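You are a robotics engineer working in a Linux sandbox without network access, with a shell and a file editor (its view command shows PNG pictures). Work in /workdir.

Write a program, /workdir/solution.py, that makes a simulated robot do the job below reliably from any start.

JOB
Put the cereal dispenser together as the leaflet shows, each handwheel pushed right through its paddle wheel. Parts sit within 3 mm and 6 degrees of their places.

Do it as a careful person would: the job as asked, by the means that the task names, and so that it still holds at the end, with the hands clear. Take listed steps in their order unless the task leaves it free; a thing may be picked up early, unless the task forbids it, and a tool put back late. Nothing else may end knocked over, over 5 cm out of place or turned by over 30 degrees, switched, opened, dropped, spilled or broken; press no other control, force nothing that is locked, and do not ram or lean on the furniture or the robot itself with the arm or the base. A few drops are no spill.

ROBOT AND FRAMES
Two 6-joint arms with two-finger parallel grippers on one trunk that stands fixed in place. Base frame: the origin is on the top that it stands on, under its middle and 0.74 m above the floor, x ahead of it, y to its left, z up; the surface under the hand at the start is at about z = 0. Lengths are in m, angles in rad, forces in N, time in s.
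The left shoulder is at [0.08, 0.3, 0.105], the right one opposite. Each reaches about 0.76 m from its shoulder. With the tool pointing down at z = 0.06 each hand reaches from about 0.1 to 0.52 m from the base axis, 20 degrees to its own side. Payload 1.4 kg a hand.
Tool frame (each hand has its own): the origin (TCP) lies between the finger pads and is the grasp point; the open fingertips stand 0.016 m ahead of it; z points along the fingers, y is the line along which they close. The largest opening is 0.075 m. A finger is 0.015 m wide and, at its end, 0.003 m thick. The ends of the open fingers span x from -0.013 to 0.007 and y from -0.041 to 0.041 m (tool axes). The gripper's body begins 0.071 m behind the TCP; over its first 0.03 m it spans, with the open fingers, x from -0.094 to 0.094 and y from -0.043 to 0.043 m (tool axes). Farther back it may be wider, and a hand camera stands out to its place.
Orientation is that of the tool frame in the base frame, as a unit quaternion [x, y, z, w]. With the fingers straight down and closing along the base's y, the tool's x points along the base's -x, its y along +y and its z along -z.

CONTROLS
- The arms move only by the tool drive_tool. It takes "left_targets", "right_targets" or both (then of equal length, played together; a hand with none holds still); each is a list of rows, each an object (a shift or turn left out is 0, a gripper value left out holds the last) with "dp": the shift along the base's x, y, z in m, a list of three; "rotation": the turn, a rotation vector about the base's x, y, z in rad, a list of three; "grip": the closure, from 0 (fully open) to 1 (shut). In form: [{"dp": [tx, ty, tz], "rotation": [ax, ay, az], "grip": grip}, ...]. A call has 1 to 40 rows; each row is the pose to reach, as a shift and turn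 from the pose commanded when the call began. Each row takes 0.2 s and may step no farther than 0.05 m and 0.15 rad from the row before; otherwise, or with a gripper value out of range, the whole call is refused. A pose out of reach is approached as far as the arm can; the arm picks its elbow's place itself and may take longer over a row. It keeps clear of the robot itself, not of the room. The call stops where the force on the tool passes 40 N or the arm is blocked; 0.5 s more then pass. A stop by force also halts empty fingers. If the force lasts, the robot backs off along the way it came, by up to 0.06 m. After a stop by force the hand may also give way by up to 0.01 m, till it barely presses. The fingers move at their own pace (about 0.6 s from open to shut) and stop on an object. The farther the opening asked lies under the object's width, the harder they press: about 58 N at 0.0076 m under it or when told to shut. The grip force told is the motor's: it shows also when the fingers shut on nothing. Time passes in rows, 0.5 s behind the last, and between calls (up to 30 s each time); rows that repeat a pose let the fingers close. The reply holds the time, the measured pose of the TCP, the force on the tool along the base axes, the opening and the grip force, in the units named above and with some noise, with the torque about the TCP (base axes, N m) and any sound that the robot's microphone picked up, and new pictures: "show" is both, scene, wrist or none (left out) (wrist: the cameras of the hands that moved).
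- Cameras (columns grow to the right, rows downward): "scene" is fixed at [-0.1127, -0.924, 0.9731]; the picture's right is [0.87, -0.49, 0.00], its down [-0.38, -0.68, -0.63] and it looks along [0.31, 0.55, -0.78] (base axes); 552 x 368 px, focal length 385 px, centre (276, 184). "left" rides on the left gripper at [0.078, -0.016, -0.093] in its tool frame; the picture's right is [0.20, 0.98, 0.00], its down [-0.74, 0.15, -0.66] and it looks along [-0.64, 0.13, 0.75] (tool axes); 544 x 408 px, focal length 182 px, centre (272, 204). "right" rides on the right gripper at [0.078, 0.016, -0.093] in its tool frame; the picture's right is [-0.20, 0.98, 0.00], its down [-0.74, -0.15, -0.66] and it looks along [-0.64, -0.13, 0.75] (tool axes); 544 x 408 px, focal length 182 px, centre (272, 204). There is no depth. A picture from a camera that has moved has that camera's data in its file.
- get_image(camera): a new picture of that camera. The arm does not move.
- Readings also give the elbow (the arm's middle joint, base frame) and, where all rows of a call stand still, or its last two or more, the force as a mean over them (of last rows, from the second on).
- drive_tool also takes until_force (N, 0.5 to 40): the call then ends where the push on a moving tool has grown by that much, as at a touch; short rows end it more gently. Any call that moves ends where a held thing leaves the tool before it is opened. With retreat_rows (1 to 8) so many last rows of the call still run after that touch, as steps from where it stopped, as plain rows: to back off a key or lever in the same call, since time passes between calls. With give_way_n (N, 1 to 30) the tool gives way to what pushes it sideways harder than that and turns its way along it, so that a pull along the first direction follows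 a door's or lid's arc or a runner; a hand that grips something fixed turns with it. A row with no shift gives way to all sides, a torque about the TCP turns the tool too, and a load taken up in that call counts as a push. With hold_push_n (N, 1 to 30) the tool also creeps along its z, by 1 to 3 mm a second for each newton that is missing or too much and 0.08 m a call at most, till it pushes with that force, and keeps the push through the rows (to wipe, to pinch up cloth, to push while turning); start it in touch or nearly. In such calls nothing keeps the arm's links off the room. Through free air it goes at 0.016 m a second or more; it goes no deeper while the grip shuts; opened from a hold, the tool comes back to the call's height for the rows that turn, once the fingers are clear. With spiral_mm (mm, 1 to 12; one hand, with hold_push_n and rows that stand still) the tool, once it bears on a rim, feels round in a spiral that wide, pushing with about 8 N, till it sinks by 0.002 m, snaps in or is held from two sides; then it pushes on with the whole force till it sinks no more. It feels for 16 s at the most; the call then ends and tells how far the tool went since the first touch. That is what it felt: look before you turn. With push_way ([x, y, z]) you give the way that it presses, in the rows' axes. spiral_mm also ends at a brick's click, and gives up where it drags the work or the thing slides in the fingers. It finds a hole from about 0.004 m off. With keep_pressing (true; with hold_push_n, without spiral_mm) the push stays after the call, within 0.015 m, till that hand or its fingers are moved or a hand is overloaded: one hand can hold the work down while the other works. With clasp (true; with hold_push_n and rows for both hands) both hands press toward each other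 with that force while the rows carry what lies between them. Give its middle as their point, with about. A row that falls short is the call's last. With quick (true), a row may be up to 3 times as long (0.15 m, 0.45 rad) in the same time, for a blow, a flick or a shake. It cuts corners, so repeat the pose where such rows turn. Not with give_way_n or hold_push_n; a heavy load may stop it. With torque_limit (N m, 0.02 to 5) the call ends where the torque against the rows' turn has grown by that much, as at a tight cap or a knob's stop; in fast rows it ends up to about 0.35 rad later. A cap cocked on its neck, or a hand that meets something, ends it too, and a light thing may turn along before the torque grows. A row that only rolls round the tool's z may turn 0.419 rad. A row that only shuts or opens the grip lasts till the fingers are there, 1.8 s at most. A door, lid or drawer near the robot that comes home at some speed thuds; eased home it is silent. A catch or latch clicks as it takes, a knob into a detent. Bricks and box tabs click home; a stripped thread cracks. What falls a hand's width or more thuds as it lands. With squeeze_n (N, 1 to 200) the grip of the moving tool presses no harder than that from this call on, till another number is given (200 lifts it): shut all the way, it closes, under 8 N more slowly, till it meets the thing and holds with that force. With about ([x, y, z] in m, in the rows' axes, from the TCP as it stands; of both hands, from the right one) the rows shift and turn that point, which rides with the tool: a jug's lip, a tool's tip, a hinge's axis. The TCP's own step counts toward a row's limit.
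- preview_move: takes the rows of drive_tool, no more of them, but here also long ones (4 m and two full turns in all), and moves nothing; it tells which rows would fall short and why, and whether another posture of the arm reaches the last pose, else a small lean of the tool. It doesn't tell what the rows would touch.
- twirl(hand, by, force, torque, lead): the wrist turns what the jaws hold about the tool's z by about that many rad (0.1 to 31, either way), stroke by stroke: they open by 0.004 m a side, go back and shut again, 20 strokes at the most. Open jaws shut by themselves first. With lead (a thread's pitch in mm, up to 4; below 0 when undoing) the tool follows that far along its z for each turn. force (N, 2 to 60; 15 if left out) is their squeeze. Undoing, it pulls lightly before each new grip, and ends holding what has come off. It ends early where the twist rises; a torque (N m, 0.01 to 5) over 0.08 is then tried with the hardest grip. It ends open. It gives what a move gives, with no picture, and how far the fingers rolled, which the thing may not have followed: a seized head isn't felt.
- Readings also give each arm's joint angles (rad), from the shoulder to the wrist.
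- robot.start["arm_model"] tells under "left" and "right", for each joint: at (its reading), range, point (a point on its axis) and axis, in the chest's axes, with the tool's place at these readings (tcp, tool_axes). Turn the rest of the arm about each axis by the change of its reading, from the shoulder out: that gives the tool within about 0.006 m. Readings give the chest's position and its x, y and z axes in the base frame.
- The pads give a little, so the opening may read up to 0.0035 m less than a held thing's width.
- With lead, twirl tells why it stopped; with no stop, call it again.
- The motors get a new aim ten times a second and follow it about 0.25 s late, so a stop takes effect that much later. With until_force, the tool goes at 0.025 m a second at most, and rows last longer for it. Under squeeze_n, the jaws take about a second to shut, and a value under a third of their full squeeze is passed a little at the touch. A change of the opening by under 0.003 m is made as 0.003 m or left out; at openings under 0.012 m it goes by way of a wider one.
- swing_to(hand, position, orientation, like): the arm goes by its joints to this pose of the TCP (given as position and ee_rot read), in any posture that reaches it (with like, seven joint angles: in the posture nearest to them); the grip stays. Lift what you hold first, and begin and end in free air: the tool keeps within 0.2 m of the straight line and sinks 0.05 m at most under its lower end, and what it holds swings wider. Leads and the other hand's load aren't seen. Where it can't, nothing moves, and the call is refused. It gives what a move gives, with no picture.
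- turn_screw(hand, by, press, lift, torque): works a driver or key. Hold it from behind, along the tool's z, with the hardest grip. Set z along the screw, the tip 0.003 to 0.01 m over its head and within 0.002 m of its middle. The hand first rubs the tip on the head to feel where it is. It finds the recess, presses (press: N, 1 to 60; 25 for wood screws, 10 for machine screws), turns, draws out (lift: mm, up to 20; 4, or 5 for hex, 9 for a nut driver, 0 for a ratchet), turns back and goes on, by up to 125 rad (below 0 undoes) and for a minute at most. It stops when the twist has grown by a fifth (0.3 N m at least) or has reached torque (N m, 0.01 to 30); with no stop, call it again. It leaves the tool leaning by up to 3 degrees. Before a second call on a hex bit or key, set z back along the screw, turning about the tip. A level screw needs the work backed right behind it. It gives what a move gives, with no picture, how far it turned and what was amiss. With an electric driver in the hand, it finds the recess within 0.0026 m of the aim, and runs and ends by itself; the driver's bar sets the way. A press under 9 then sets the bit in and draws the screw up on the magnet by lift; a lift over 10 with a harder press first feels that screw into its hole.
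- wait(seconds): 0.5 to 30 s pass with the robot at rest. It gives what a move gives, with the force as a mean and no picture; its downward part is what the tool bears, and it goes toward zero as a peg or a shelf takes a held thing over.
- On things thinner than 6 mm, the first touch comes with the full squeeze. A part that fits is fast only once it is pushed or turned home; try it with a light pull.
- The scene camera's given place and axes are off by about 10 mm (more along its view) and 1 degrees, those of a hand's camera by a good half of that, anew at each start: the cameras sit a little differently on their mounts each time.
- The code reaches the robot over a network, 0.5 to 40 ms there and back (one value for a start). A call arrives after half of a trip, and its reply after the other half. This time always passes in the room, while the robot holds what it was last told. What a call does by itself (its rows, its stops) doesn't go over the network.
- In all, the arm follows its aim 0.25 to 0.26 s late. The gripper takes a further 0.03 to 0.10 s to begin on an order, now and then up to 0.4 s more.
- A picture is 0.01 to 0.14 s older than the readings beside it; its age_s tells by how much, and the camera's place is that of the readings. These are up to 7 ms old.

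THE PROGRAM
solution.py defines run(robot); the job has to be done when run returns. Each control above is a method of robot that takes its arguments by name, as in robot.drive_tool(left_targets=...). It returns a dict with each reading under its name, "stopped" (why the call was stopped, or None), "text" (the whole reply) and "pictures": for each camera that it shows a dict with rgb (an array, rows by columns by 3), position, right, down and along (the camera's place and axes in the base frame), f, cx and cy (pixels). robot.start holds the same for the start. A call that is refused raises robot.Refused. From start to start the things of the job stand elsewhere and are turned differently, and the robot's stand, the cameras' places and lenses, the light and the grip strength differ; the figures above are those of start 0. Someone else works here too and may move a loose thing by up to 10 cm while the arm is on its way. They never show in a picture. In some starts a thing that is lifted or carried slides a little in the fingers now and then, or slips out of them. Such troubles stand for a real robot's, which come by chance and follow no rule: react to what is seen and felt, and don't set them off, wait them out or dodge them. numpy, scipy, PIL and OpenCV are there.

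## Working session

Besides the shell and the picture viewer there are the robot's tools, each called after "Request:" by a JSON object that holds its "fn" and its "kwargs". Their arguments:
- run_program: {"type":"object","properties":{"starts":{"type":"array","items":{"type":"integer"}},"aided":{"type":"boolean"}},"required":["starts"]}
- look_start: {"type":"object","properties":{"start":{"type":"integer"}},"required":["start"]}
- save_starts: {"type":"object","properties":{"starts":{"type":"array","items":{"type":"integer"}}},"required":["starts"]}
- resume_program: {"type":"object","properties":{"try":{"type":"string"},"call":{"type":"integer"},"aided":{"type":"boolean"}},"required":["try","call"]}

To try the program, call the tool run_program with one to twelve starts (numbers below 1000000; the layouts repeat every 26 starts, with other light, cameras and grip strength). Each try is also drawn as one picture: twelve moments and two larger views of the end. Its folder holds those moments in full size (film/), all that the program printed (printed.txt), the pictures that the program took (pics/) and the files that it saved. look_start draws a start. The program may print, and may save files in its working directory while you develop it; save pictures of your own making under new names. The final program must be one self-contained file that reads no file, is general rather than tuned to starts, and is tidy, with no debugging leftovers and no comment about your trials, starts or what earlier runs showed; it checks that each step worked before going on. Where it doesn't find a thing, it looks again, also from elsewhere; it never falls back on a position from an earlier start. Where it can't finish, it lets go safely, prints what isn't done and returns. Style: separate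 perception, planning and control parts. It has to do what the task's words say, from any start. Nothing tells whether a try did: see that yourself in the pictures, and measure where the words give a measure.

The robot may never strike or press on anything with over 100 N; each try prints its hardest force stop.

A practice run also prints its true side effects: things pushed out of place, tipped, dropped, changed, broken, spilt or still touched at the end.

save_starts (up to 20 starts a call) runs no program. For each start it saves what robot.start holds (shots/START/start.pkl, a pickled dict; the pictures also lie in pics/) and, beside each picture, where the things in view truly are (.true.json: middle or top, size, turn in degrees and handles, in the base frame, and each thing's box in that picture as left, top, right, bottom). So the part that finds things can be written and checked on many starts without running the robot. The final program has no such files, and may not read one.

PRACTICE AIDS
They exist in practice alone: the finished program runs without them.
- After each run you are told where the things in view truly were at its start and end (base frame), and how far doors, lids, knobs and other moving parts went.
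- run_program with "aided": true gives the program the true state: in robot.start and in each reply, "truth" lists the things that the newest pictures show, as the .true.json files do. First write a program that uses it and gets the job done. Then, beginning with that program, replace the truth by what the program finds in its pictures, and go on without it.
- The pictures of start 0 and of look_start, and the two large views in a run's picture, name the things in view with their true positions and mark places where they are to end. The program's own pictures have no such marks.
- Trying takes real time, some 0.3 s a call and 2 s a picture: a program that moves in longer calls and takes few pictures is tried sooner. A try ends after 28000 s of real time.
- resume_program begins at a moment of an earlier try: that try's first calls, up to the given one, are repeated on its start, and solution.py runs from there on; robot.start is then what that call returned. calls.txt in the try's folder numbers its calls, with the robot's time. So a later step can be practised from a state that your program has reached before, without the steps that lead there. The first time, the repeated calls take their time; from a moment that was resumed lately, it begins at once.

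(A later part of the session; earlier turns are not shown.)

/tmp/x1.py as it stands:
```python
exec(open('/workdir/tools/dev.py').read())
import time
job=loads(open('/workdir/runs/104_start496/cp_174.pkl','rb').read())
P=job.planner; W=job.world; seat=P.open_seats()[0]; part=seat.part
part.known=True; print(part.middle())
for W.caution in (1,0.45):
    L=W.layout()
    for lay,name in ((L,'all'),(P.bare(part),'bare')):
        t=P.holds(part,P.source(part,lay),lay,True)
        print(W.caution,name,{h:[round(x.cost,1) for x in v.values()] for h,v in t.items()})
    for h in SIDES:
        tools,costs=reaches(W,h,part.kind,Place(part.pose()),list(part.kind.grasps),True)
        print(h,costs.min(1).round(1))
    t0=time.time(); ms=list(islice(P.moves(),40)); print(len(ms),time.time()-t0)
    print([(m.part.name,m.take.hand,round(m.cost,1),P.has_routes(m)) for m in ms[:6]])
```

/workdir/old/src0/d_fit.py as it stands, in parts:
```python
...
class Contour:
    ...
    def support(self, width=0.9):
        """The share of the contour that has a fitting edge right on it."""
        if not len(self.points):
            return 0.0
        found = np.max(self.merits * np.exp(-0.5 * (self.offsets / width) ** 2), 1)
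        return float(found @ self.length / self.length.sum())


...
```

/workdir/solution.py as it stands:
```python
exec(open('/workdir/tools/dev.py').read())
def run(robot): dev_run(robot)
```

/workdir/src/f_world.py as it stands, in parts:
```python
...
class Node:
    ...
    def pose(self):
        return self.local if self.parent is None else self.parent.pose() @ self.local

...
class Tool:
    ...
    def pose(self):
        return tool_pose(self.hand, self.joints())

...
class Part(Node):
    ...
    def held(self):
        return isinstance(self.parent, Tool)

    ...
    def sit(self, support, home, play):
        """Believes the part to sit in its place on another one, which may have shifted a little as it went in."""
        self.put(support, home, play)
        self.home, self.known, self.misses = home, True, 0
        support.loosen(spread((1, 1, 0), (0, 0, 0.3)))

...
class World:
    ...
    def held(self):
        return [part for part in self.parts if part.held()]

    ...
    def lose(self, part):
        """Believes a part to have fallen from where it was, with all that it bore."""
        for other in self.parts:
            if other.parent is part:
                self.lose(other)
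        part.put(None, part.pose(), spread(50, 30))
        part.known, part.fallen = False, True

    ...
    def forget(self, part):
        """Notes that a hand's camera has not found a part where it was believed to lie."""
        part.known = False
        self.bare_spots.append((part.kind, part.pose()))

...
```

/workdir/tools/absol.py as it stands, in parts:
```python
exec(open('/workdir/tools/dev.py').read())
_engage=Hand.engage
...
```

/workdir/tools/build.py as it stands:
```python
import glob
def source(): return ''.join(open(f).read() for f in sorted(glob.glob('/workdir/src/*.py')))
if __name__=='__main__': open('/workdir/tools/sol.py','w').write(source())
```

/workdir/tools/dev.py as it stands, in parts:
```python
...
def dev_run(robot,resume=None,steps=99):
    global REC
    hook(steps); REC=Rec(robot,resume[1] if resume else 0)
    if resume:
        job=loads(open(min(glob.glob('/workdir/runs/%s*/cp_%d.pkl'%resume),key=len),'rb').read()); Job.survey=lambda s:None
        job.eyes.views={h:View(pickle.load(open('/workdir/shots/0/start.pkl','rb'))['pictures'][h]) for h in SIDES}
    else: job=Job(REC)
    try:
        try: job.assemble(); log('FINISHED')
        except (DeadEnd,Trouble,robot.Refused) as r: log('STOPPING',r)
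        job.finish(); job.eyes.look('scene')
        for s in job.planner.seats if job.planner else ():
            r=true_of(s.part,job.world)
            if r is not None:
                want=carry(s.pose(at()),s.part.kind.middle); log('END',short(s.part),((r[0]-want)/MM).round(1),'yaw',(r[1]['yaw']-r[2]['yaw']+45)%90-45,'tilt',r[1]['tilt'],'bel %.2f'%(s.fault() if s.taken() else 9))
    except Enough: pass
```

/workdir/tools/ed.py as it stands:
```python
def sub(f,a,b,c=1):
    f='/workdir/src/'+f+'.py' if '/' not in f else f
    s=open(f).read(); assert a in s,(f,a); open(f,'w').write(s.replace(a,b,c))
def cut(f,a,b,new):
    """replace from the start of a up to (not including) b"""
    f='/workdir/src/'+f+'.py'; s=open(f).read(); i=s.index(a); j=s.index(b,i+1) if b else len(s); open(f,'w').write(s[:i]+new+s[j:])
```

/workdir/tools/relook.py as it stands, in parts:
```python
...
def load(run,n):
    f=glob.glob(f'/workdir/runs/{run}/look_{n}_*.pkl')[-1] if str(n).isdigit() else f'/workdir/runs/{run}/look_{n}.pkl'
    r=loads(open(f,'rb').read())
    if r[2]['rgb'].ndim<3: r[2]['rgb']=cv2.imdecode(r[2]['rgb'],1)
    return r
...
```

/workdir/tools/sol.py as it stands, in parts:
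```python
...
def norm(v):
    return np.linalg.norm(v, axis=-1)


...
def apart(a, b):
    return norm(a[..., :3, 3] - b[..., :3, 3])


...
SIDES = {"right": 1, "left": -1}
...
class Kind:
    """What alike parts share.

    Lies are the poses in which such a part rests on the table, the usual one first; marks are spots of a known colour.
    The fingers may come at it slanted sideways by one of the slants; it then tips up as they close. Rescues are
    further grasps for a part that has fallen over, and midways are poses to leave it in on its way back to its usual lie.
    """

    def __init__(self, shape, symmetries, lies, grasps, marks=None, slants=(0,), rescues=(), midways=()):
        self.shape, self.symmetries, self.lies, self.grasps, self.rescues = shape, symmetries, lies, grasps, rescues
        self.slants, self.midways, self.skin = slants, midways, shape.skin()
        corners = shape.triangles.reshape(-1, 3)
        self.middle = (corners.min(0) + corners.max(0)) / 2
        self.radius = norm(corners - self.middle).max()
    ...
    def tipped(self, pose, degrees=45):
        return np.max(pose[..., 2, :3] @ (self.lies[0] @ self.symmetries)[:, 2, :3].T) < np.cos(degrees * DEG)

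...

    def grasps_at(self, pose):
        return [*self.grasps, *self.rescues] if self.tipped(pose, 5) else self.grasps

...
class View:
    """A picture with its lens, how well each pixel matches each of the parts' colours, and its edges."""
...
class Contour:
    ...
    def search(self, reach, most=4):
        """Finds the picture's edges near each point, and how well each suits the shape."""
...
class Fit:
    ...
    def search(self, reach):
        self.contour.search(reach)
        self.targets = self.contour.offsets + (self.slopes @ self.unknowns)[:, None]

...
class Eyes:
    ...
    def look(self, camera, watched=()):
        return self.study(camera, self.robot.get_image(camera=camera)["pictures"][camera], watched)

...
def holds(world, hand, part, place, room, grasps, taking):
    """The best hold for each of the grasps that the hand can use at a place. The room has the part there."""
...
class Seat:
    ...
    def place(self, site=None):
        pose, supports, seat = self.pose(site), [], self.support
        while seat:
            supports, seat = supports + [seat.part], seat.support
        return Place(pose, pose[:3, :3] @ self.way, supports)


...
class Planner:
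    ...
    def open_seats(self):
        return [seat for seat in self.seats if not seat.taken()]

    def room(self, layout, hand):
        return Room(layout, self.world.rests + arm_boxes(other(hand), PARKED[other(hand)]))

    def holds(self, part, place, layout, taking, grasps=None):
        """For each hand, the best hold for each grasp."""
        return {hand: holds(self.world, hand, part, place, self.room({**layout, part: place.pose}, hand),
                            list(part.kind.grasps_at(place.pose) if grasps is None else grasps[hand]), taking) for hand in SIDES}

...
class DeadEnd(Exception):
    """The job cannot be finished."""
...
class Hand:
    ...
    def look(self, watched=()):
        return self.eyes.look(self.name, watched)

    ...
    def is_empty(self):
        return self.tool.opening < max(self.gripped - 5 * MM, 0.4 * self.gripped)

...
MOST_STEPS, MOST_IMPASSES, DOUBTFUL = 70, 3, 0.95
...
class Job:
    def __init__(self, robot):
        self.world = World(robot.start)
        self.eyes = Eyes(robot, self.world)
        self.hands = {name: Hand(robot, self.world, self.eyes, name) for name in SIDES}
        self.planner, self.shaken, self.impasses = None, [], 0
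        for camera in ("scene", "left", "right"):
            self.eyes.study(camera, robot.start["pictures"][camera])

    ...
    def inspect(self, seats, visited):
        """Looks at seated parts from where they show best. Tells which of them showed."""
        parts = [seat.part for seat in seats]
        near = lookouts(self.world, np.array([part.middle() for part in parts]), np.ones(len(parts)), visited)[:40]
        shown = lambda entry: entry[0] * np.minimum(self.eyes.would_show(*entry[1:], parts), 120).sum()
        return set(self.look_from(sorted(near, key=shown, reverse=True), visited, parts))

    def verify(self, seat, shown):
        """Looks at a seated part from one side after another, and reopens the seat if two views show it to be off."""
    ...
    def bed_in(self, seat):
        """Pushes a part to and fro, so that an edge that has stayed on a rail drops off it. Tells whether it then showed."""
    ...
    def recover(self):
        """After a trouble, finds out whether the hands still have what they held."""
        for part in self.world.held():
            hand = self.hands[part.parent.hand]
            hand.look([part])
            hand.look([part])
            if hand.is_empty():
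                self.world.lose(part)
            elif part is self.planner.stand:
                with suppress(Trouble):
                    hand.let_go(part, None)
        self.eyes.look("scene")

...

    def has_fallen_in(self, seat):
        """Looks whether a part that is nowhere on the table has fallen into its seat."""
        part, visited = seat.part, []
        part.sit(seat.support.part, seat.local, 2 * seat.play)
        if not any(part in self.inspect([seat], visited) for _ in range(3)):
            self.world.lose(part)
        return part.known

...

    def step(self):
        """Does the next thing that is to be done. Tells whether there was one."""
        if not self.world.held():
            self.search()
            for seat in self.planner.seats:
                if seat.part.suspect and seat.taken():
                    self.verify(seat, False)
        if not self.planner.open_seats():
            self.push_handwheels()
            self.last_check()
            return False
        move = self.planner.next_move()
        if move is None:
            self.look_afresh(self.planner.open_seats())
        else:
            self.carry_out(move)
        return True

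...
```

```bash
cd /workdir; export OMP_NUM_THREADS=1 OPENBLAS_NUM_THREADS=1; sed -n 107,119p src/d_parts.py; sed -n 147,240p src/d_parts.py; python3 - <<'E'
import glob,json,numpy as np
out=[]
for f in glob.glob('/workdir/shots/*/pics/*scene.true.json'):
    d=json.load(open(f)); d=d if isinstance(d,list) else d.get('things',d)
    for t in d:
        if 'leaflet' in t['name']: out.append(t)
print(len(out),out[0])
a=np.array([[*t['centre'][:2],*t['size'],t['yaw']] for t in out]); print(a.min(0),a.max(0),np.percentile(a,[5,50,95],axis=0))
E
```

```text
def tray_kind():
    s = Shape("black")
    outer, inner = square(100, 39.9, 7.1), square(97.6, 37.5, 4.7)
    s.loft([(outer, 0), (outer, 20), (inner, 20), (inner, 2.5)], round_sides=True, soft=(0, 1, 2), unseen=(3,), bevel=(7.5, 1.1, 1.1, 0))
    s.keep_clear(100, 40, 0, 2.5)
    s.keep_walls_clear(100, 40, 2.5, 20)
    grasps = [g for turn in turns(rot_z, 2) for x in (0, -15, 15, -45, 45)
              for g in pinches(at(x, 38.8, 20) @ turn, 10.5, 2.5, 30, range(-40, 41, 10), 0, (x / 30) ** 2)]
    grasps += [g for turn in turns(rot_z, 2)
               for g in pinches(at(98.5, 0, 20) @ ACROSS @ turn, 10.5, 2.5, 30, range(-30, 41, 10), 0, 1.5)]
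    return Kind(s, turns(rot_z, 2), [at()], grasps, slants=(0, -8, 8, -16, 16))



def chute_kind():
    s = Shape("white")
    outer, inner, spout, bore = square(29, 29, 3.7), square(25.9, 25.9, 0.5), square(20.4, 20.4, 1), square(17.5, 17.5, 0.5)
    s.loft([(spout, 0), (spout, 16), (outer, 16), (outer, 66), (inner, 66), (inner, 26), (bore, 16), (bore, 0)],
           caps=(0, 0), round_sides=True, unseen=(1, 5, 6))
    for side in (-1, 1):
        s.mark(circle(4.5, 12), at(0, side * 29, HOLE_Z, rot_x(-side * np.pi / 2)))
    s.keep_walls_clear(29, 29, 16, 66)
    s.keep_clear(21, 21, 0, 16)
    grasps = [g for turn in turns(rot_z, 4)[:2] for g in pinches(at(z=66) @ turn, 22, 58, 75, [*range(-60, 61, 10), 90], 5)]
    grasps += [g for turn in turns(rot_z, 4)[:2] for flip in turns(rot_z, 2)
               for g in pinches(turn @ at(0, 27.5, 66) @ flip, 14, 3.1, 28, range(-20, 21, 10), 0, 2.0)]
    rescues = [g for turn in turns(rot_z, 4)[:2] for flip in turns(rot_z, 2)
               for g in pinches(turn @ at(29, 0, 38, rot_y(90 * DEG)) @ flip, 28, 58, 75, range(-40, 41, 20), 0, 1.5)]
    on_side = at(0, 33, 29, rot_x(90 * DEG))
    lies = [at(), on_side, on_side @ ACROSS, at(0, 0, 66, rot_x(np.pi))]
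    return Kind(s, turns(rot_z, 2), lies, grasps, rescues=rescues, midways=lies[1:3])


def paddle_kind():
    s = Shape("red")
    s.loft([(circle(7.3, 12), -25.3), (circle(7.3, 12), 25.3)], ALONG_Y, round_sides=True)
    for turn in turns(rot_z, 6):
        s.block(6.75, 1.1, -19.25, 19.25, ALONG_Y @ turn @ at(14.05))
    for side in (-1, 1):
        s.mark(circle(4.4, 12), at(0, side * 25.3, 0, rot_x(-side * np.pi / 2)))
    s.keep_clear(12, 25, -19, 19)
    s.keep_clear(21, 19, -3, 3)
    symmetries = np.concatenate([turns(rot_y, 6), turns(rot_y, 6) @ turned(rot_z(np.pi))])
    return Kind(s, symmetries, [at(z=18.7), at(0, 0, 26, rot_x(63 * DEG))],
                pinches(at(z=18.5) @ ACROSS, 11, 22.7, 40, range(-40, 51, 10), 0))


def handwheel_kind(colour):
    s = Shape(colour)
    s.loft([(circle(KNOB_RADIUS), KNOB_FACE), (circle(KNOB_RADIUS), -21.4)], ALONG_Y, round_sides=True, bevel=2.6)
    s.loft([(circle(7, 12), -21.4), (circle(7, 12), -18.7)], ALONG_Y, caps=(0, 1), round_sides=True, unseen=(0,))
    s.loft([(circle(4.07, 12), -18.7), (circle(4.07, 12), 39), (circle(2.7, 12), 42.5)], ALONG_Y, caps=(0, 1),
           round_sides=True, soft=(1, 2), colour="steel")
    s.keep_clear(15, 11, -15, 15, 0, -32)
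    s.keep_clear(4, 32, -4, 4, 0, 10.5)
    # The fingers widen to one side; unless they lean well away, that side meets the chute before the shaft is home.
    grasps = [g for turn, leans, cost in ((1, (30, 40, 50), 0), (1, (20,), 0.6), (1, range(-30, 11, 10), 3), (-1, range(-30, 21, 10), 0),
                                          (-1, (30, 40, 50), 3))
              for g in pinches(at(0, -34, 5, rot_z(turn * 90 * DEG)), 11, 34.4, 56, leans, 0, cost)]
    lies = [at(z=KNOB_RADIUS), at(0, 0, -KNOB_FACE, rot_x(90 * DEG))]
    return Kind(s, turns(rot_y, 24), lies, grasps, [(colour, np.array([0, -32, 0]) * MM)])


def hopper_kind():
    s = Shape("haze", clear=True)
    s.loft([(square(half, half), z) for half, z in ((25.5, 0), (25.5, 11.8), (47.5, 39.5), (47.5, 130), (44.6, 130))], caps=(0, 0))
    s.keep_walls_clear(47.5, 47.5, 30, 130)
    s.keep_clear(28, 28, 0, 30)
    grasps = [g for turn in turns(rot_z, 2) for g in pinches(at(0, 46, 130) @ turn, 24, 2, 30, range(-50, 51, 10), 20)]
    neck = at(25.5, 0, 0, rot_y(90 * DEG))
    rescues = [g for turn in turns(rot_z, 2) for g in pinches(at(0, 46, 130) @ turn @ at(15), 16, 2, 30, (60, 70), 20, 1.0)]
    rescues += pinches(neck @ at(-5), 28, 57, 75, range(-30, 11, 10), 0, 2.5)
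    rescues += pinches(neck @ ACROSS @ ACROSS, 28, 57, 75, (20, 30, 40), 40, 2.5)
    return Kind(s, turns(rot_z, 4), [at(), at(0, 65, 47.5, rot_x(90 * DEG))], grasps, rescues=rescues)


def lid_kind(colour):
    s = Shape(colour)
    plug = square(43.7, 43.7, 3.4)
    s.loft([(plug, 0), (plug, 8.4)], round_sides=True, unseen=(1,), bevel=(1.8, 0))
    s.block(48.3, 48.3, 8.4, 11.1, bevel=0.3)
    s.loft([(circle(9.2), 11.1), (circle(9.5), 23.5), (circle(11.8), 28.2), (circle(11.8), 32)], caps=(0, 1), round_sides=True,
           soft=(1, 2), bevel=(0, 0, 0, 0.8))
    s.keep_clear(48.5, 48.5, 0, 10)
    s.keep_clear(9, 9, 10, 32)
    grasps = [g for turn in turns(rot_z, 24)[:6] for g in pinches(at(z=32) @ turn, 17, 22, 48, range(-50, 51, 10), 20)]
    rescues = [g for flip in turns(rot_z, 2)
               for g in pinches(at(48.3, 0, 5.5, rot_y(90 * DEG)) @ ACROSS @ flip, 20, 11.1, 38, range(-40, 41, 20), 0, 2.0)]
    return Kind(s, turns(rot_z, 4), [at(), at(0, 0, 32, rot_x(np.pi))], grasps, [(colour, np.array([0, 0, 11]) * MM)],
                rescues=rescues, midways=[at(0, 0, 36, rot_x(55 * DEG))])


def finger_shape(hand, opening):
    """The fingers as their camera sees them; the carriage and the body only hide."""
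    s, half = Shape("finger"), opening / MM / 2
    for side in (-1, 1):
        root = -67 if side == -SIDES[hand] else -61.5
        rings = [(np.array([(6, 0.3), (6, thick), (6 - wide, thick), (6 - wide, hollow)]) + [0, half], z)
                 for z, wide, thick, hollow in ((root, 85, 23.3, 3.2), (-50.5, 71, 23.8, 3.2), (-10.6, 35.4, 7.3, 0.8),
                                                (11, 16.7, 3.3, 0), (16, 8.9, 2.4, -0.2))]
        s.loft([((ring * [1, side])[::side], z) for ring, z in rings], round_sides=True, soft=(4,), unseen=(0, 1, 2, 3))
    count = len(s.edges)
    s.block(8, 20, -80, -60.5, at(-2, -SIDES[hand] * (half - 17)))
    s.block(20, 14, -80, -60, at(-70, SIDES[hand] * (half + 10)))
    s.block(47, 49, -100, -70, at(-44))
    s.edges, s.outline_only = s.edges[:count], s.outline_only[:count]
    return s
25 {'name': 'dispenser leaflet', 'centre': [0.571, 0.184, 0.133], 'size': [0.42, 0.193, 0.265], 'yaw': -91.0, 'tilt': 0, 'foot_top_z': [0.0, 0.265], 'box': [238, 0, 342, 113]}
[ 5.71e-01 -2.10e-02  4.20e-01  1.93e-01  2.65e-01 -9.60e+01] [  0.613   0.208   0.42    0.193   0.265 -85.   ] [[ 5.810e-01  1.520e-02  4.200e-01  1.930e-01  2.650e-01 -9.480e+01]
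 [ 5.900e-01  1.100e-01  4.200e-01  1.930e-01  2.650e-01 -8.800e+01]
 [ 6.036e-01  1.812e-01  4.200e-01  1.930e-01  2.650e-01 -8.500e+01]]
```

```bash
cd /workdir; export OMP_NUM_THREADS=1 OPENBLAS_NUM_THREADS=1; grep -n "grasps_at" src/*.py tools/dev.py; grep -n "has_fallen_in\|look_afresh\|recover" tools/dev.py; python3 - <<'E'
exec(open('/workdir/tools/ed.py').read())
sub('d_parts','''    def grasps_at(self, pose):
        return [*self.grasps, *self.rescues] if self.tipped(pose, 5) else self.grasps''','''    def grasps_at(self, pose, cramped):
        return [*self.grasps, *self.rescues] if cramped or self.tipped(pose, 5) else self.grasps''')
sub('d_parts','''    The fingers may come at it slanted sideways by one of the slants; it then tips up as they close. Rescues are
    further grasps for a part that has fallen over, and midways are poses to leave it in on its way back to its usual lie.''',
'''    The fingers may come at it slanted sideways by one of the slants; it then tips up as they close. Rescues are further
    grasps for a part that is cramped or has fallen over; midways are poses to leave it in on its way back to its usual lie.''')
sub('k_plan','''        return {hand: holds(self.world, hand, part, place, self.room({**layout, part: place.pose}, hand),
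                            list(part.kind.grasps_at(place.pose) if grasps is None else grasps[hand]), taking) for hand in SIDES}''',
'''        grasps = grasps or dict.fromkeys(SIDES, part.kind.grasps_at(place.pose, taking and self.world.caution < 1))
        return {hand: holds(self.world, hand, part, place, self.room({**layout, part: place.pose}, hand), list(grasps[hand]), taking)
                for hand in SIDES}''')
cut('p_job','    def has_fallen_in','    def step','''    def look_in_seat(self, seat):
        """Looks whether a part that has been dropped has fallen into its seat, and makes sure of it there."""
        part, visited = seat.part, []
        part.sit(seat.support.part, seat.local, 2 * seat.play)
        if any(part in self.inspect([seat], visited) for _ in range(3)):
            self.verify(seat, self.bed_in(seat) if seat.railed else True)
        else:
            self.world.lose(part)

    def look_afresh(self, seats):
        """With no move in sight, distrusts what is believed of the loose parts, and most that of the next one."""
        self.impasses += 1
        if self.impasses > MOST_IMPASSES or self.world.held():
            raise DeadEnd(f"the hands find no way to put the {seats[0].part.name} in")
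        part = seats[0].part
        for seat in seats:
            seat.part.sightings = 0
        if part.fallen or not part.known:
            self.dropped = part
        self.world.forget(part)
        self.eyes.look("scene")

''')
sub('p_job','''        if not self.world.held():
            self.search()
''','''        if not self.world.held():
            dropped, self.dropped = self.dropped, None
            for seat in self.planner.open_seats()[:1]:
                if seat.part is dropped and self.planner.stand.known:
                    self.look_in_seat(seat)
            self.search()
''')
sub('p_job','''            if hand.is_empty():
                self.world.lose(part)
''','''            if hand.is_empty():
                self.world.lose(part)
                if any(seat.part is part and apart(part.pose(), seat.pose()) < norm(seat.way) for seat in self.planner.seats):
                    self.dropped = part
''')
sub('p_job','self.planner, self.shaken, self.impasses = None, [], 0','self.planner, self.dropped, self.shaken, self.impasses = None, None, [], 0')
E
python3 tools/build.py; python3 /tmp/x1.py; sed -n 118,150p src/f_world.py
```

```text
src/d_parts.py:71:    def grasps_at(self, pose):
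src/k_plan.py:241:                            list(part.kind.grasps_at(place.pose) if grasps is None else grasps[hand]), taking) for hand in SIDES}
131:    wrap(Job,'recover',None,rec)
[0.44 0.1  0.01]
1 all {'right': [], 'left': []}
1 bare {'right': [], 'left': []}
right [inf inf inf inf inf inf 2.6]
left [0.6 0.3 0.4 0.3 0.3 0.7 1.2]
0 0.8614161014556885
[]
0.45 all {'right': [np.float64(8.2), np.float64(6.2), np.float64(9.2), np.float64(4.8), np.float64(3.5), np.float64(7.9)], 'left': [np.float64(4.9), np.float64(4.1), np.float64(4.0), np.float64(4.0), np.float64(4.4), np.float64(4.9), np.float64(6.8), np.float64(3.6), np.float64(3.4), np.float64(3.2), np.float64(3.6), np.float64(7.5), np.float64(4.1), np.float64(3.2), np.float64(3.6), np.float64(7.3), np.float64(6.5), np.float64(5.9), np.float64(3.7), np.float64(3.5), np.float64(4.7)]}
0.45 bare {'right': [np.float64(8.2), np.float64(6.2), np.float64(9.2), np.float64(4.8), np.float64(3.5), np.float64(7.9)], 'left': [np.float64(4.9), np.float64(4.1), np.float64(4.0), np.float64(4.0), np.float64(4.4), np.float64(4.9), np.float64(6.8), np.float64(3.6), np.float64(3.4), np.float64(3.2), np.float64(3.6), np.float64(7.5), np.float64(4.1), np.float64(3.2), np.float64(3.6), np.float64(7.3), np.float64(6.5), np.float64(5.9), np.float64(3.7), np.float64(3.5), np.float64(4.7)]}
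right [inf inf inf inf inf 4.1 2.6]
left [0.6 0.3 0.4 0.3 0.3 0.7 1.2]
8 3.72074818611145
[('bridge', 'left', np.float64(11.2), True), ('bridge', 'left', np.float64(11.3), True), ('bridge', 'left', np.float64(11.4), True), ('bridge', 'left', np.float64(11.4), True), ('bridge', 'left', np.float64(11.4), True), ('bridge', 'left', np.float64(11.5), True)]
    def __init__(self, belief, name, kind):
        super().__init__(belief, None, at(), np.zeros(6))
        self.name, self.kind, self.known = name, kind, False
        self.misses = self.sightings = self.credit = self.holes_seen = self.times_moved = 0
        self.grasp = self.home = None
        self.fallen = self.belied = self.suspect = False

    def held(self):
        return isinstance(self.parent, Tool)

    def seated(self):
        return isinstance(self.parent, Part)

    def middle(self):
        return carry(self.pose(), self.kind.middle)

    def lay(self, pose, shift, turn, propped=False):
        """Believes the part to lie on the table, or propped up by something, within that many millimetres and degrees."""
        self.put(None, pose, spread((shift, shift, 7), (6, 6, turn)) if propped else spread((shift, shift, 0.3), (0.3, 0.3, turn)))
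        self.known, self.misses = True, 0

    def sit(self, support, home, play):
        """Believes the part to sit in its place on another one, which may have shifted a little as it went in."""
        self.put(support, home, play)
        self.home, self.known, self.misses = home, True, 0
        support.loosen(spread((1, 1, 0), (0, 0, 0.3)))

    def tip(self, edge):
        """Allows for a seated part having been pushed along its y, and tipped over an edge that runs along its x."""
        twist = adjoint(edge)[:, 3] * 2.5 * DEG
        self.loosen(spread((0.7, 1.5, 0), (0, 0, 0.7)))
        self.belief.change(self.slots, np.eye(6), np.outer(twist, twist))
```

```bash
cd /workdir; python3 - <<'E'
exec(open('/workdir/tools/ed.py').read())
sub('/workdir/tools/dev.py',"""        job.eyes.views={h:View(""","""        job.__dict__.setdefault('dropped', next((s.part for s in job.planner.open_seats()[:1] if not s.part.known and s.part.fallen), None))
        job.eyes.views={h:View(""")
E
tools/rs 104_start491 115 2
```

```text
(no output)
```

Request:
{"fn": "resume_program", "kwargs": {"try": "104_start491", "call": 115, "aided": true}}

```text
start 491: the program ran to its end; ended at 417 s after 63 calls; force stops 0; side effects: none; picture: runs/105_start491/film.png
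truly, at the start (base frame, m): dispenser stand middle [0.205, -0.201, 0.065], turned -84.0 degrees; crumb tray middle [0.374, -0.677, 0.01], turned 12.0 degrees; dispenser bridge middle [0.28, 0.289, 0.006], turned -10.0 degrees; dispenser chute middle [0.236, 0.001, 0.033], turned -78.0 degrees; paddle wheel middle [0.149, -0.006, 0.019], turned -72.0 degrees; orange handwheel middle [0.217, 0.162, 0.017], turned -90.0 degrees; cereal hopper middle [0.369, -0.091, 0.065], turned -86.0 degrees; orange hopper lid middle [0.386, 0.044, 0.016], turned -117.0 degrees; dispenser chute middle [0.159, -0.402, 0.033], turned -91.0 degrees; paddle wheel middle [0.22, -0.494, 0.019], turned -113.0 degrees; green handwheel middle [0.217, -0.562, 0.017], turned -90.0 degrees; cereal hopper middle [0.371, -0.298, 0.065], turned -102.0 degrees; green hopper lid middle [0.352, -0.45, 0.016], turned -93.0 degrees; dispenser leaflet middle [0.583, 0.108, 0.133], turned -88.0 degrees
truly, at the end (base frame, m): dispenser stand middle [0.285, -0.182, 0.065], turned -83.0 degrees; crumb tray middle [0.286, -0.183, 0.026], turned 97.0 degrees; dispenser bridge middle [0.241, -0.114, 0.081], turned -129.0 degrees; dispenser chute middle [0.236, 0.001, 0.033], turned -78.0 degrees; paddle wheel middle [0.149, -0.006, 0.019], turned -72.0 degrees; orange handwheel middle [0.217, 0.162, 0.017], turned -90.0 degrees; cereal hopper middle [0.093, -0.676, 0.065], turned 180.0 degrees; orange hopper lid middle [0.386, 0.044, 0.016], turned -117.0 degrees; dispenser chute middle [0.159, -0.402, 0.033], turned -91.0 degrees; paddle wheel middle [0.22, -0.494, 0.019], turned -113.0 degrees; green handwheel middle [0.217, -0.562, 0.017], turned -90.0 degrees; cereal hopper middle [0.093, -0.51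, 0.065], turned 156.0 degrees; green hopper lid middle [0.352, -0.45, 0.016], turned -93.0 degrees; dispenser leaflet middle [0.583, 0.108, 0.133], turned -88.0 degrees
```

```bash
cd /workdir; grep -v "travel err" runs/105_start491/log.txt | cut -c1-200 | sed -n 1,200p | grep -v "glide err" | tail -50
```

```text
115     0 CHECKPOINT 
117   233  look right  tr 0.59/149
119   237  look right  tr 0.68/151
123   252  look right  tr 0.68/153
125   258  look right  tr 0.54/270
131   289  look right  tr 0.66/230
133   295  look right  tr 0.69/149
137   310  look right  tr 0.68/149
137   310    misfit@0 1.4 0.3 [ 0.9 -0.9  0.1  0.1 -0.2  0.1]
137   310   verify tr True 0.25
137   310    misfit@0 1.4 0.3 [ 0.9 -0.9  0.1  0.1 -0.2  0.1]
137   310 MOVE bridge left 8.3 [0.12 0.1 ] [  4.  14. 116.  59.  90.  -6.] [ 58.   3. 128.  54.  82.  47.] plan 3s
140   323  look left  br 0.72/408
142   326  look left  br 0.62/543
144   329  look left  br 0.62/540
147   336   grip 0 -> 35.4
149   339  look left  br 0.56/458
151   343  look scene 
152   343  look left  br 0.62/454
154   347  look left  br 0.62/452
157   353   grip 49 -> 49.3
159   355  look left  br 0.57/517
159   355   DONE bridge  T [-304.2 -130.9    6. ] yaw 73 tilt 0 z [0.0, 0.012] bel [-1. -0.  0.] st [0.285, -0.182]
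159   355 CHECKPOINT 
159   355 MOVE bridge right 2.6 seat [ 91.  36.  83.  62.  99. -79.] [ 10.  -7. 112.  73.  80.  93.] plan 4s
163   377  look right  br 0.46/301
165   384  look right  br 0.44/550
168   394   grip 0 -> 35.4
170   398  look right  br 0.48/457
173   413  look scene 
174   413  look right  st 0.51/149 br 0.55/455
175   416   TEXT stopped in row 7 (right hand): the held thing left the tool; the commanded pose is now the measured one stopped in row 7 (right hand): the held thing left the tool; the commanded pose
175   416 TROUBLE the right arm stopped in row 7 (right hand): the held thing left the tool; the commanded pose is now the measured one T [-110.    39.7  150. ] yaw -19 tilt 22 z [0.094, 0.206] bel [ 
176   416  look right  !br 0.07/464
177   416  look right  !br 0.07/463
178   416  look scene 
178   416 CHECKPOINT 
```

View /workdir/runs/105_start491/film.png

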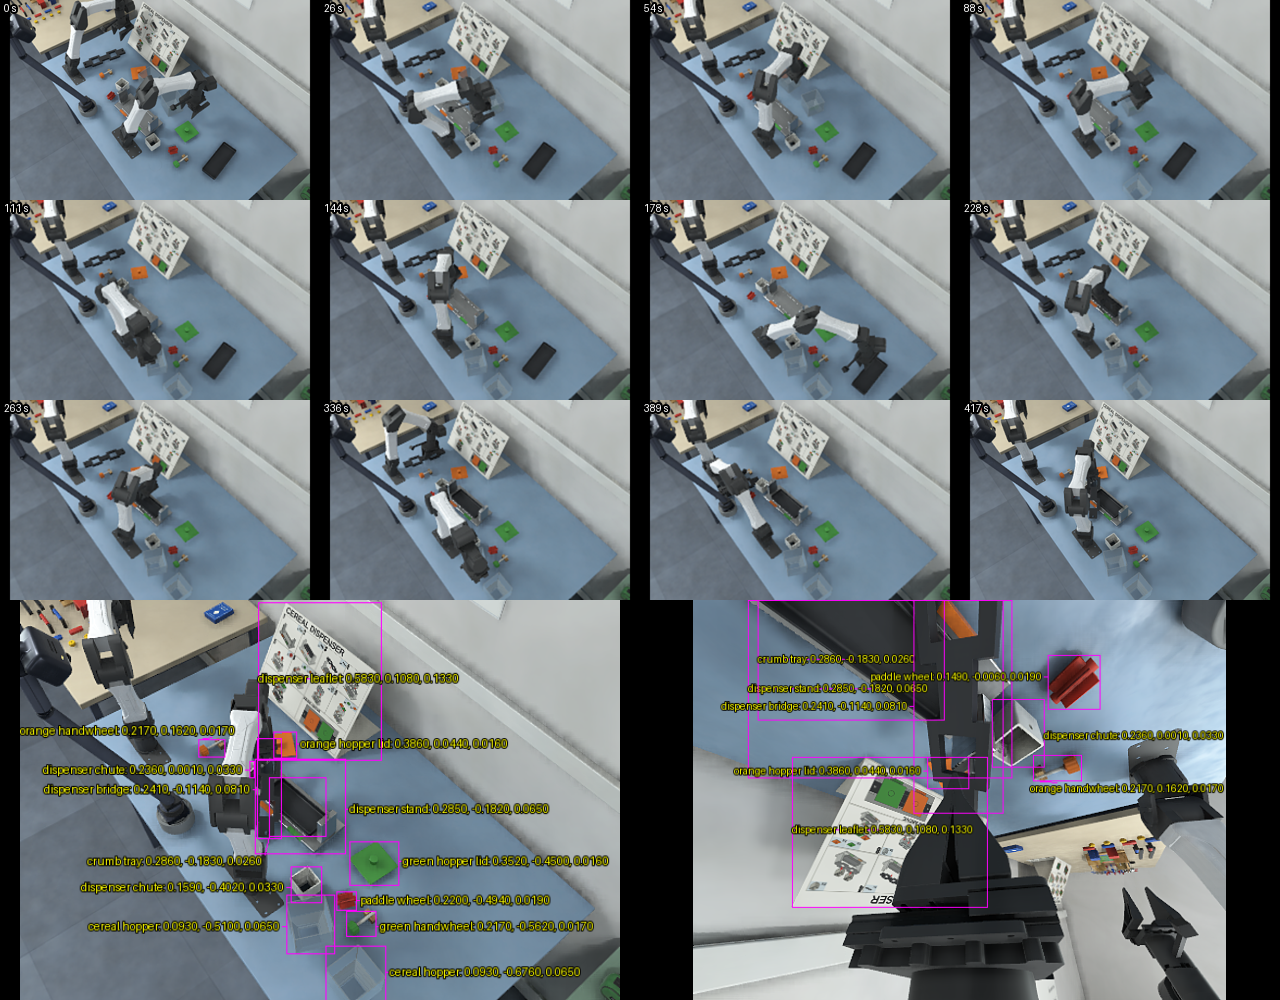

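```bash
cd /workdir; tools/rs 105_start491 178 3
```

```text
(no output)
```

Request:
{"fn": "resume_program", "kwargs": {"try": "105_start491", "call": 178, "aided": true}}

```text
start 491: the program ran to its end; ended at 601 s after 90 calls; force stops 0; side effects: none; picture: runs/106_start491/film.png
truly, at the start (base frame, m): dispenser stand middle [0.205, -0.201, 0.065], turned -84.0 degrees; crumb tray middle [0.374, -0.677, 0.01], turned 12.0 degrees; dispenser bridge middle [0.28, 0.289, 0.006], turned -10.0 degrees; dispenser chute middle [0.236, 0.001, 0.033], turned -78.0 degrees; paddle wheel middle [0.149, -0.006, 0.019], turned -72.0 degrees; orange handwheel middle [0.217, 0.162, 0.017], turned -90.0 degrees; cereal hopper middle [0.369, -0.091, 0.065], turned -86.0 degrees; orange hopper lid middle [0.386, 0.044, 0.016], turned -117.0 degrees; dispenser chute middle [0.159, -0.402, 0.033], turned -91.0 degrees; paddle wheel middle [0.22, -0.494, 0.019], turned -113.0 degrees; green handwheel middle [0.217, -0.562, 0.017], turned -90.0 degrees; cereal hopper middle [0.371, -0.298, 0.065], turned -102.0 degrees; green hopper lid middle [0.352, -0.45, 0.016], turned -93.0 degrees; dispenser leaflet middle [0.583, 0.108, 0.133], turned -88.0 degrees
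truly, at the end (base frame, m): dispenser stand middle [0.285, -0.182, 0.065], turned -83.0 degrees; crumb tray middle [0.284, -0.184, 0.026], turned 97.0 degrees; dispenser bridge middle [0.285, -0.183, 0.116], turned 97.0 degrees; dispenser chute middle [0.277, -0.124, 0.139], turned -83.0 degrees; orange handwheel middle [0.217, 0.162, 0.017], turned -90.0 degrees; cereal hopper middle [0.093, -0.676, 0.065], turned 180.0 degrees; dispenser chute middle [0.292, -0.243, 0.139], turned -83.0 degrees; paddle wheel middle [0.22, -0.494, 0.019], turned -113.0 degrees; green handwheel middle [0.217, -0.562, 0.017], turned -90.0 degrees; cereal hopper middle [0.093, -0.51, 0.065], turned 156.0 degrees; green hopper lid middle [0.352, -0.45, 0.016], turned -93.0 degrees
```

```bash
cd /workdir; grep -v "travel err" runs/106_start491/log.txt | cut -c1-200 | grep -v "glide err\|END" | tail -60; tools/rs 104_start496 174 3
```

```text
211   485  look right  br 0.57/510
211   485   verify br True 0.15
211   485   DONE bridge [ 0.4 -0.2  0.2  0.1  0.   0.2] T [  1.   -0.1 116. ] yaw 180 tilt 180 z [0.11, 0.122] bel [-1. -0.  0.] st [0.285, -0.182]
211   485 CHECKPOINT 
211   485 MOVE chute left 1.6 seat [ 53.  -5. 130.  17.  74. -19.] [ 58.  20.  77.  45.  74. -19.] plan 1s
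214   498  look left  ch 0.63/218
216   502  look left  ch 0.56/243
218   508   grip 0 -> 57.4
220   510  look left  ch 0.56/200
222   514  look scene 
223   514  look left  st 0.63/188 ch 0.52/200
225   516  look left  st 0.60/69 ch 0.57/200
227   523    misfit@19 1.7 1.8 [ 1.5  0.7  1.8  0.1 -0.1 -0.1]
228   526    misfit@19 2.5 3.0 [ 1.4 -2.   2.9 -0.  -0.4 -0.1]
229   530    misfit@19 2.0 -1.2 [ 1.9  0.5 -1.2  0.1 -0.2 -0.1]
230   533    misfit@20 1.1 0.6 [-1.1 -0.2  0.6 -0.   0.1 -0. ]
231   533  look left  ch 0.57/200
231   533    misfit@20 0.9 -0.8 [-0.7 -0.4 -0.9  0.1  0.4 -0.3]
232   536    misfit@9 0.8 3.5 [ 0.7  0.1  3.4  0.3 -0.6 -0.1]
233   540   circle 11 F [-1.3, 1.9, -3.1]
233   540    misfit@9 1.4 2.1 [ 0.9 -0.9  1.9  0.3 -0.5 -0.1]
234   540  look left  ch 0.59/175
234   540    misfit@9 0.2 2.0 [ 0.1 -0.1  1.9  0.2 -0.3 -0.2]
235   544    misfit@0 1.2 1.0 [ 1.1  0.4  0.9  0.  -0.5  0.1]
236   544  look left  ch 0.61/169
236   544    misfit@0 0.5 0.4 [ 0.1  0.4  0.4 -0.  -0.3  0. ]
236   544    misfit@0 0.5 0.4 [ 0.1  0.4  0.4 -0.  -0.3  0. ]
236   544    misfit@0 0.5 0.4 [ 0.1  0.4  0.4 -0.  -0.3  0. ]
238   546   grip 71 -> 71.5
240   549  look left  ch 0.69/224
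240   549   verify ch True 0.12
240   549   DONE chute [ 0.   0.3  0.  -0.2 -0.1 -0.1] T [-58.5  -0.9 139. ] yaw 0 tilt 0 z [0.106, 0.172] bel [-1.  1.  0.] st [0.285, -0.182]
240   549 CHECKPOINT 
240   549 MOVE chute right 4.0 seat [-42. -28. 138.  61.  83. -41.] [13. -6. 99. 75. 91.  5.] plan 1s
243   560  look right  ch 0.64/279
245   564  look right  ch 0.66/229
248   572   grip 0 -> 57.2
250   574  look right  ch 0.65/209
252   579  look scene 
253   579  look right  st 0.46/14 ch 0.51/208
255   581  look right  st 0.45/182 ch 0.56/209
257   587    misfit@19 0.9 0.2 [-0.   0.8  0.2 -0.1  0.1  0.1]
258   587  look right  ch 0.58/209
258   587    misfit@19 1.3 0.6 [-1.   0.8  0.6 -0.1  0.1  0.2]
259   590    misfit@19 0.3 -0.8 [-0.2 -0.  -0.8 -0.1 -0.  -0.2]
260   590  look right  ch 0.58/209
260   590    misfit@19 0.6 -0.8 [-0.6  0.1 -0.8 -0.1 -0.  -0. ]
261   593    misfit@9 0.6 -1.2 [ 0.1 -0.6 -1.2  0.  -0.  -0. ]
262   593  look right  ch 0.58/209
262   593    misfit@9 0.6 -1.2 [-0.2 -0.5 -1.2  0.1 -0.   0. ]
263   596    misfit@0 0.6 0.5 [-0.5 -0.2  0.5  0.  -0.1  0.1]
264   596  look right  ch 0.60/209
264   596    misfit@0 0.2 0.7 [-0.2  0.1  0.6  0.1 -0.2  0. ]
264   596    misfit@0 0.2 0.7 [-0.2  0.1  0.6  0.1 -0.2  0. ]
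264   596    misfit@0 0.2 0.7 [-0.2  0.1  0.6  0.1 -0.2  0. ]
266   599   grip 71 -> 71.3
268   601  look right  ch 0.67/242
268   601   verify ch True 0.10
268   601   DONE chute [-0.  -0.   0.3 -0.1  0.1 -0.1] T [ 61.4  -0.5 139. ] yaw 0 tilt 0 z [0.106, 0.172] bel [-1.  0.  1.] st [0.285, -0.182]
268   601 CHECKPOINT 
```

Request:
{"fn": "resume_program", "kwargs": {"try": "104_start496", "call": 174, "aided": true}}

```text
start 496: the program ran to its end; ended at 611 s after 90 calls; force stops 0; side effects: none; picture: runs/107_start496/film.png
truly, at the start (base frame, m): dispenser stand middle [0.222, -0.207, 0.065], turned -90.0 degrees; crumb tray middle [0.249, -0.678, 0.01], turned 18.0 degrees; dispenser bridge middle [0.322, 0.276, 0.006], turned 7.0 degrees; dispenser chute middle [0.099, -0.047, 0.033], turned -71.0 degrees; paddle wheel middle [0.268, 0.072, 0.019], turned -74.0 degrees; orange handwheel middle [0.217, 0.162, 0.017], turned -90.0 degrees; cereal hopper middle [0.362, -0.082, 0.065], turned -74.0 degrees; orange hopper lid middle [0.37, 0.087, 0.016], turned -91.0 degrees; dispenser chute middle [0.179, -0.405, 0.033], turned -105.0 degrees; paddle wheel middle [0.139, -0.49, 0.019], turned -68.0 degrees; green handwheel middle [0.217, -0.562, 0.017], turned -90.0 degrees; cereal hopper middle [0.382, -0.385, 0.065], turned -123.0 degrees; green hopper lid middle [0.33, -0.542, 0.016], turned -90.0 degrees; dispenser leaflet middle [0.596, 0.16, 0.133], turned -92.0 degrees
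truly, at the end (base frame, m): dispenser stand middle [0.286, -0.183, 0.065], turned -91.0 degrees; crumb tray middle [0.285, -0.183, 0.026], turned 89.0 degrees; dispenser bridge middle [0.286, -0.183, 0.116], turned -92.0 degrees; dispenser chute middle [0.287, -0.124, 0.139], turned -91.0 degrees; paddle wheel middle [0.268, 0.072, 0.019], turned -74.0 degrees; orange handwheel middle [0.217, 0.162, 0.017], turned -90.0 degrees; cereal hopper middle [0.116, 0.098, 0.065], turned 22.0 degrees; orange hopper lid middle [0.237, -0.69, 0.016], turned -178.0 degrees; dispenser chute middle [0.179, -0.405, 0.033], turned -105.0 degrees; paddle wheel middle [0.139, -0.49, 0.019], turned -68.0 degrees; green handwheel middle [0.217, -0.562, 0.017], turned -90.0 degrees; cereal hopper middle [0.382, -0.385, 0.065], turned -123.0 degrees; green hopper lid middle [0.33, -0.542, 0.016], turned -90.0 degrees; dispenser leaflet middle [0.596, 0.16, 0.133], turned -92.0 degrees
```

```bash
cd /workdir; grep -v "travel err" runs/107_start496/log.txt | cut -c1-200 | grep -v "glide err\|END\|misfit" | tail -50
```

```text
184   440  look left  +br 0.64/294
185   440  look scene 
185   440 MOVE bridge left 11.8 [0.36 0.1 ] [ 34.  39.  76.  59.  93. -57.] [ 37.  30.  89.  59.  90. -33.] plan 4s
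187   446  look left  br 0.63/469
189   450  look left  br 0.54/519
192   460   grip 0 -> 35.7
194   462  look left  br 0.50/476
196   466  look left  br 0.56/474
199   472   grip 46 -> 45.8
201   474  look left  br 0.54/511
201   474   DONE bridge  T [-285.1   60.     6. ] yaw 21 tilt 0 z [0.0, 0.012] bel [-2. -1.  1.] st [0.286, -0.183]
201   474 CHECKPOINT 
201   474 MOVE bridge right 3.5 seat [ 48.  44.  67.  52.  63. -59.] [ 15. -10. 112.  67.  61. -71.] plan 1s
204   488  look right  br 0.55/472
206   492  look right  br 0.46/502 !orha 0.28/69
208   497 LOST orange handwheel right [225. 162.  18.] T [-343.7  -75.    17. ] yaw 1 tilt 90 z [0.0, 0.034] bel [-1. -2.  1.] st [0.286, -0.183]
208   497  look right  br 0.48/507 !orha 0.28/66
211   507   grip 0 -> 35.4
213   512  look right  br 0.50/500
215   515  look scene 
216   515  look right  st 0.37/120 br 0.59/501
218   518  look right  st 0.57/72 br 0.56/500
222   528  look right  br 0.57/501
224   531  look right  br 0.55/501
226   535  look right  br 0.56/489
228   537   grip 49 -> 49.3
230   539  look right  br 0.49/506
230   539   verify br True 0.20
230   539   DONE bridge [-0.3  0.4  0.3 -0.2 -0.1  0.1] T [  0.  -1. 116.] yaw -1 tilt 0 z [0.11, 0.122] bel [-0.  1.  0.] st [0.286, -0.183]
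230   539 CHECKPOINT 
233   551  look left 
235   556 FOUND orange handwheel left [224. 162.  17.] T [-343.7  -75.    17. ] yaw 1 tilt 90 z [0.0, 0.034] bel [-1. -2.  0.] st [0.286, -0.183]
235   556  look left  +orha 0.57/69
235   556 MOVE chute right 1.4 seat [ 83.  -7. 124.  53. 107.  63.] [ 39.  -2.  96.  70. 102.  38.] plan 1s
238   569  look right  ch 0.54/229
240   572  look right  ch 0.52/221 !pawh 0.24/54
242   578   grip 0 -> 57.3
244   580  look right  ch 0.53/196 !pawh 0.00/0
246   583  look scene  !pawh 0.00/0
247   583  look right  st 0.46/513 ch 0.52/195
249   586  look right  st 0.42/464 ch 0.47/195
252   592  look right  ch 0.45/195
256   600  look right  ch 0.47/195
258   604  look right  ch 0.48/176
260   607  look right  ch 0.47/176
262   608   grip 71 -> 71.2
264   611  look right  ch 0.57/212
264   611   verify ch True 0.38
264   611   DONE chute [ 0.  -1.   0.5 -0.2  0.1  0.3] T [-59.  -0. 139.] yaw 0 tilt 0 z [0.106, 0.172] bel [-0. -1.  1.] st [0.286, -0.183]
264   611 CHECKPOINT 
```

```bash
cd /workdir; grep -v "travel err" runs/106_start491/log.txt | cut -c1-160 | grep -v "glide err\|END\|misfit" | head -12; python3 tools/build.py; cp tools/sol.py solution.py; cp -r src old/src107; cp tools/sol.py old/final107.py; head -32 solution.py; wc solution.py; python3 - <<'E'
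import ast,re,collections
src=open('/workdir/solution.py').read(); t=ast.parse(src)
words=collections.Counter(re.findall(r'[A-Za-z_]\w*',re.sub(r'"""[\s\S]*?"""','',src)))
names=set()
for n in ast.walk(t):
    if isinstance(n,(ast.FunctionDef,ast.ClassDef)): names.add(n.name)
    if isinstance(n,ast.Name) and isinstance(n.ctx,ast.Store): names.add(n.id)
    if isinstance(n,ast.Attribute) and isinstance(n.ctx,ast.Store): names.add(n.attr)
    if isinstance(n,ast.arg): names.add(n.arg)
    if isinstance(n,ast.alias): names.add(n.asname or n.name)
print('once:',[n for n in names if words[n]<2])
print(max(len(l) for l in src.splitlines()))
E
grep -n "open(\|truth\|pickle\|exec(\|imwrite\|print(" solution.py | cut -c1-160; grep -n "^ *#" solution.py | grep -v "====" | cut -c1-170
```

```text
178     0 CHECKPOINT 
179   423   TEXT None right hand out of reach, approached as far as the arm can: row 3 (row 3: joint 6 at its end (1 is at the shoulder); short by 0.003 m and 0
182   428 FOUND bridge right [ 433. -158.    6.] T [ -7.5 144.    6. ] yaw 154 tilt 180 z [0.0, 0.012] bel [-1.  1.  0.] st [0.285, -0.182]
182   428  look right  +br 0.73/171
182   428 MOVE bridge right 3.6 seat [ 22.  30.  88.  54.  82. -50.] [ 29.  -4. 105.  73.  80. -68.] plan 2s
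184   435  look right  br 0.55/463
186   439  look right  br 0.59/518
188   444  look right  br 0.59/552
190   452   grip 0 -> 35.4
192   456  look right  br 0.55/491
194   458  look scene 
195   458  look right  st 0.43/210 br 0.58/492
"""Assembles the cereal dispenser in the leaflet's order."""
from contextlib import suppress
from itertools import combinations, islice, product

import cv2
import numpy as np
from scipy.sparse import csr_matrix
from scipy.sparse.csgraph import dijkstra
from scipy.spatial.transform import Rotation

# ======================================================================================
# Geometry (poses are 4 x 4 matrices; most functions also take stacks of them)
# ======================================================================================

MM = 0.001
DEG = np.pi / 180
UP = np.array([0.0, 0.0, 1.0])


def rot_about(axis, angle):
    i, j = (axis + 1) % 3, (axis + 2) % 3
    out = np.zeros(np.shape(angle) + (3, 3))
    out[..., axis, axis] = 1
    out[..., i, i] = out[..., j, j] = np.cos(angle)
    out[..., j, i] = np.sin(angle)
    out[..., i, j] = -out[..., j, i]
    return out


def rot_x(angle):
    return rot_about(0, angle)

  2909  18431 155445 solution.py
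once: ['run']
150
2877:                print(f"Trying again, as {trouble}.")
2893:            print("Not done: nothing has been put together.")
2899:        print(f"Not done, or not in its place: {', '.join(undone)}." if undone else "The dispenser is put together.")
2907:        print(f"Stopping, as {reason}.")
12:# Geometry (poses are 4 x 4 matrices; most functions also take stacks of them)
132:# Shapes of the parts (millimetres in the calls, metres in the results)
231:# The arms' geometry
334:# The parts: how they look, lie and may be held
519:    # The fingers widen to one side; unless they lean well away, that side meets the chute before the shaft is home.
574:# Perception: pictures and the fitting of shapes to their edges
870:# Perception: what is believed about the arms, the cameras and the parts (a Kalman filter)
1156:# Perception: following and finding the parts in a picture
1472:# Planning: keeping clear of the room
1656:# Planning: how to hold a part
1724:# Planning: the leaflet's steps, and what to move next
2192:# Control: moving an arm and its fingers
2362:# Control: taking a part, putting it in its place and checking that it is there
2674:# The job: looking round, moving one part after the other, and coping with troubles
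```

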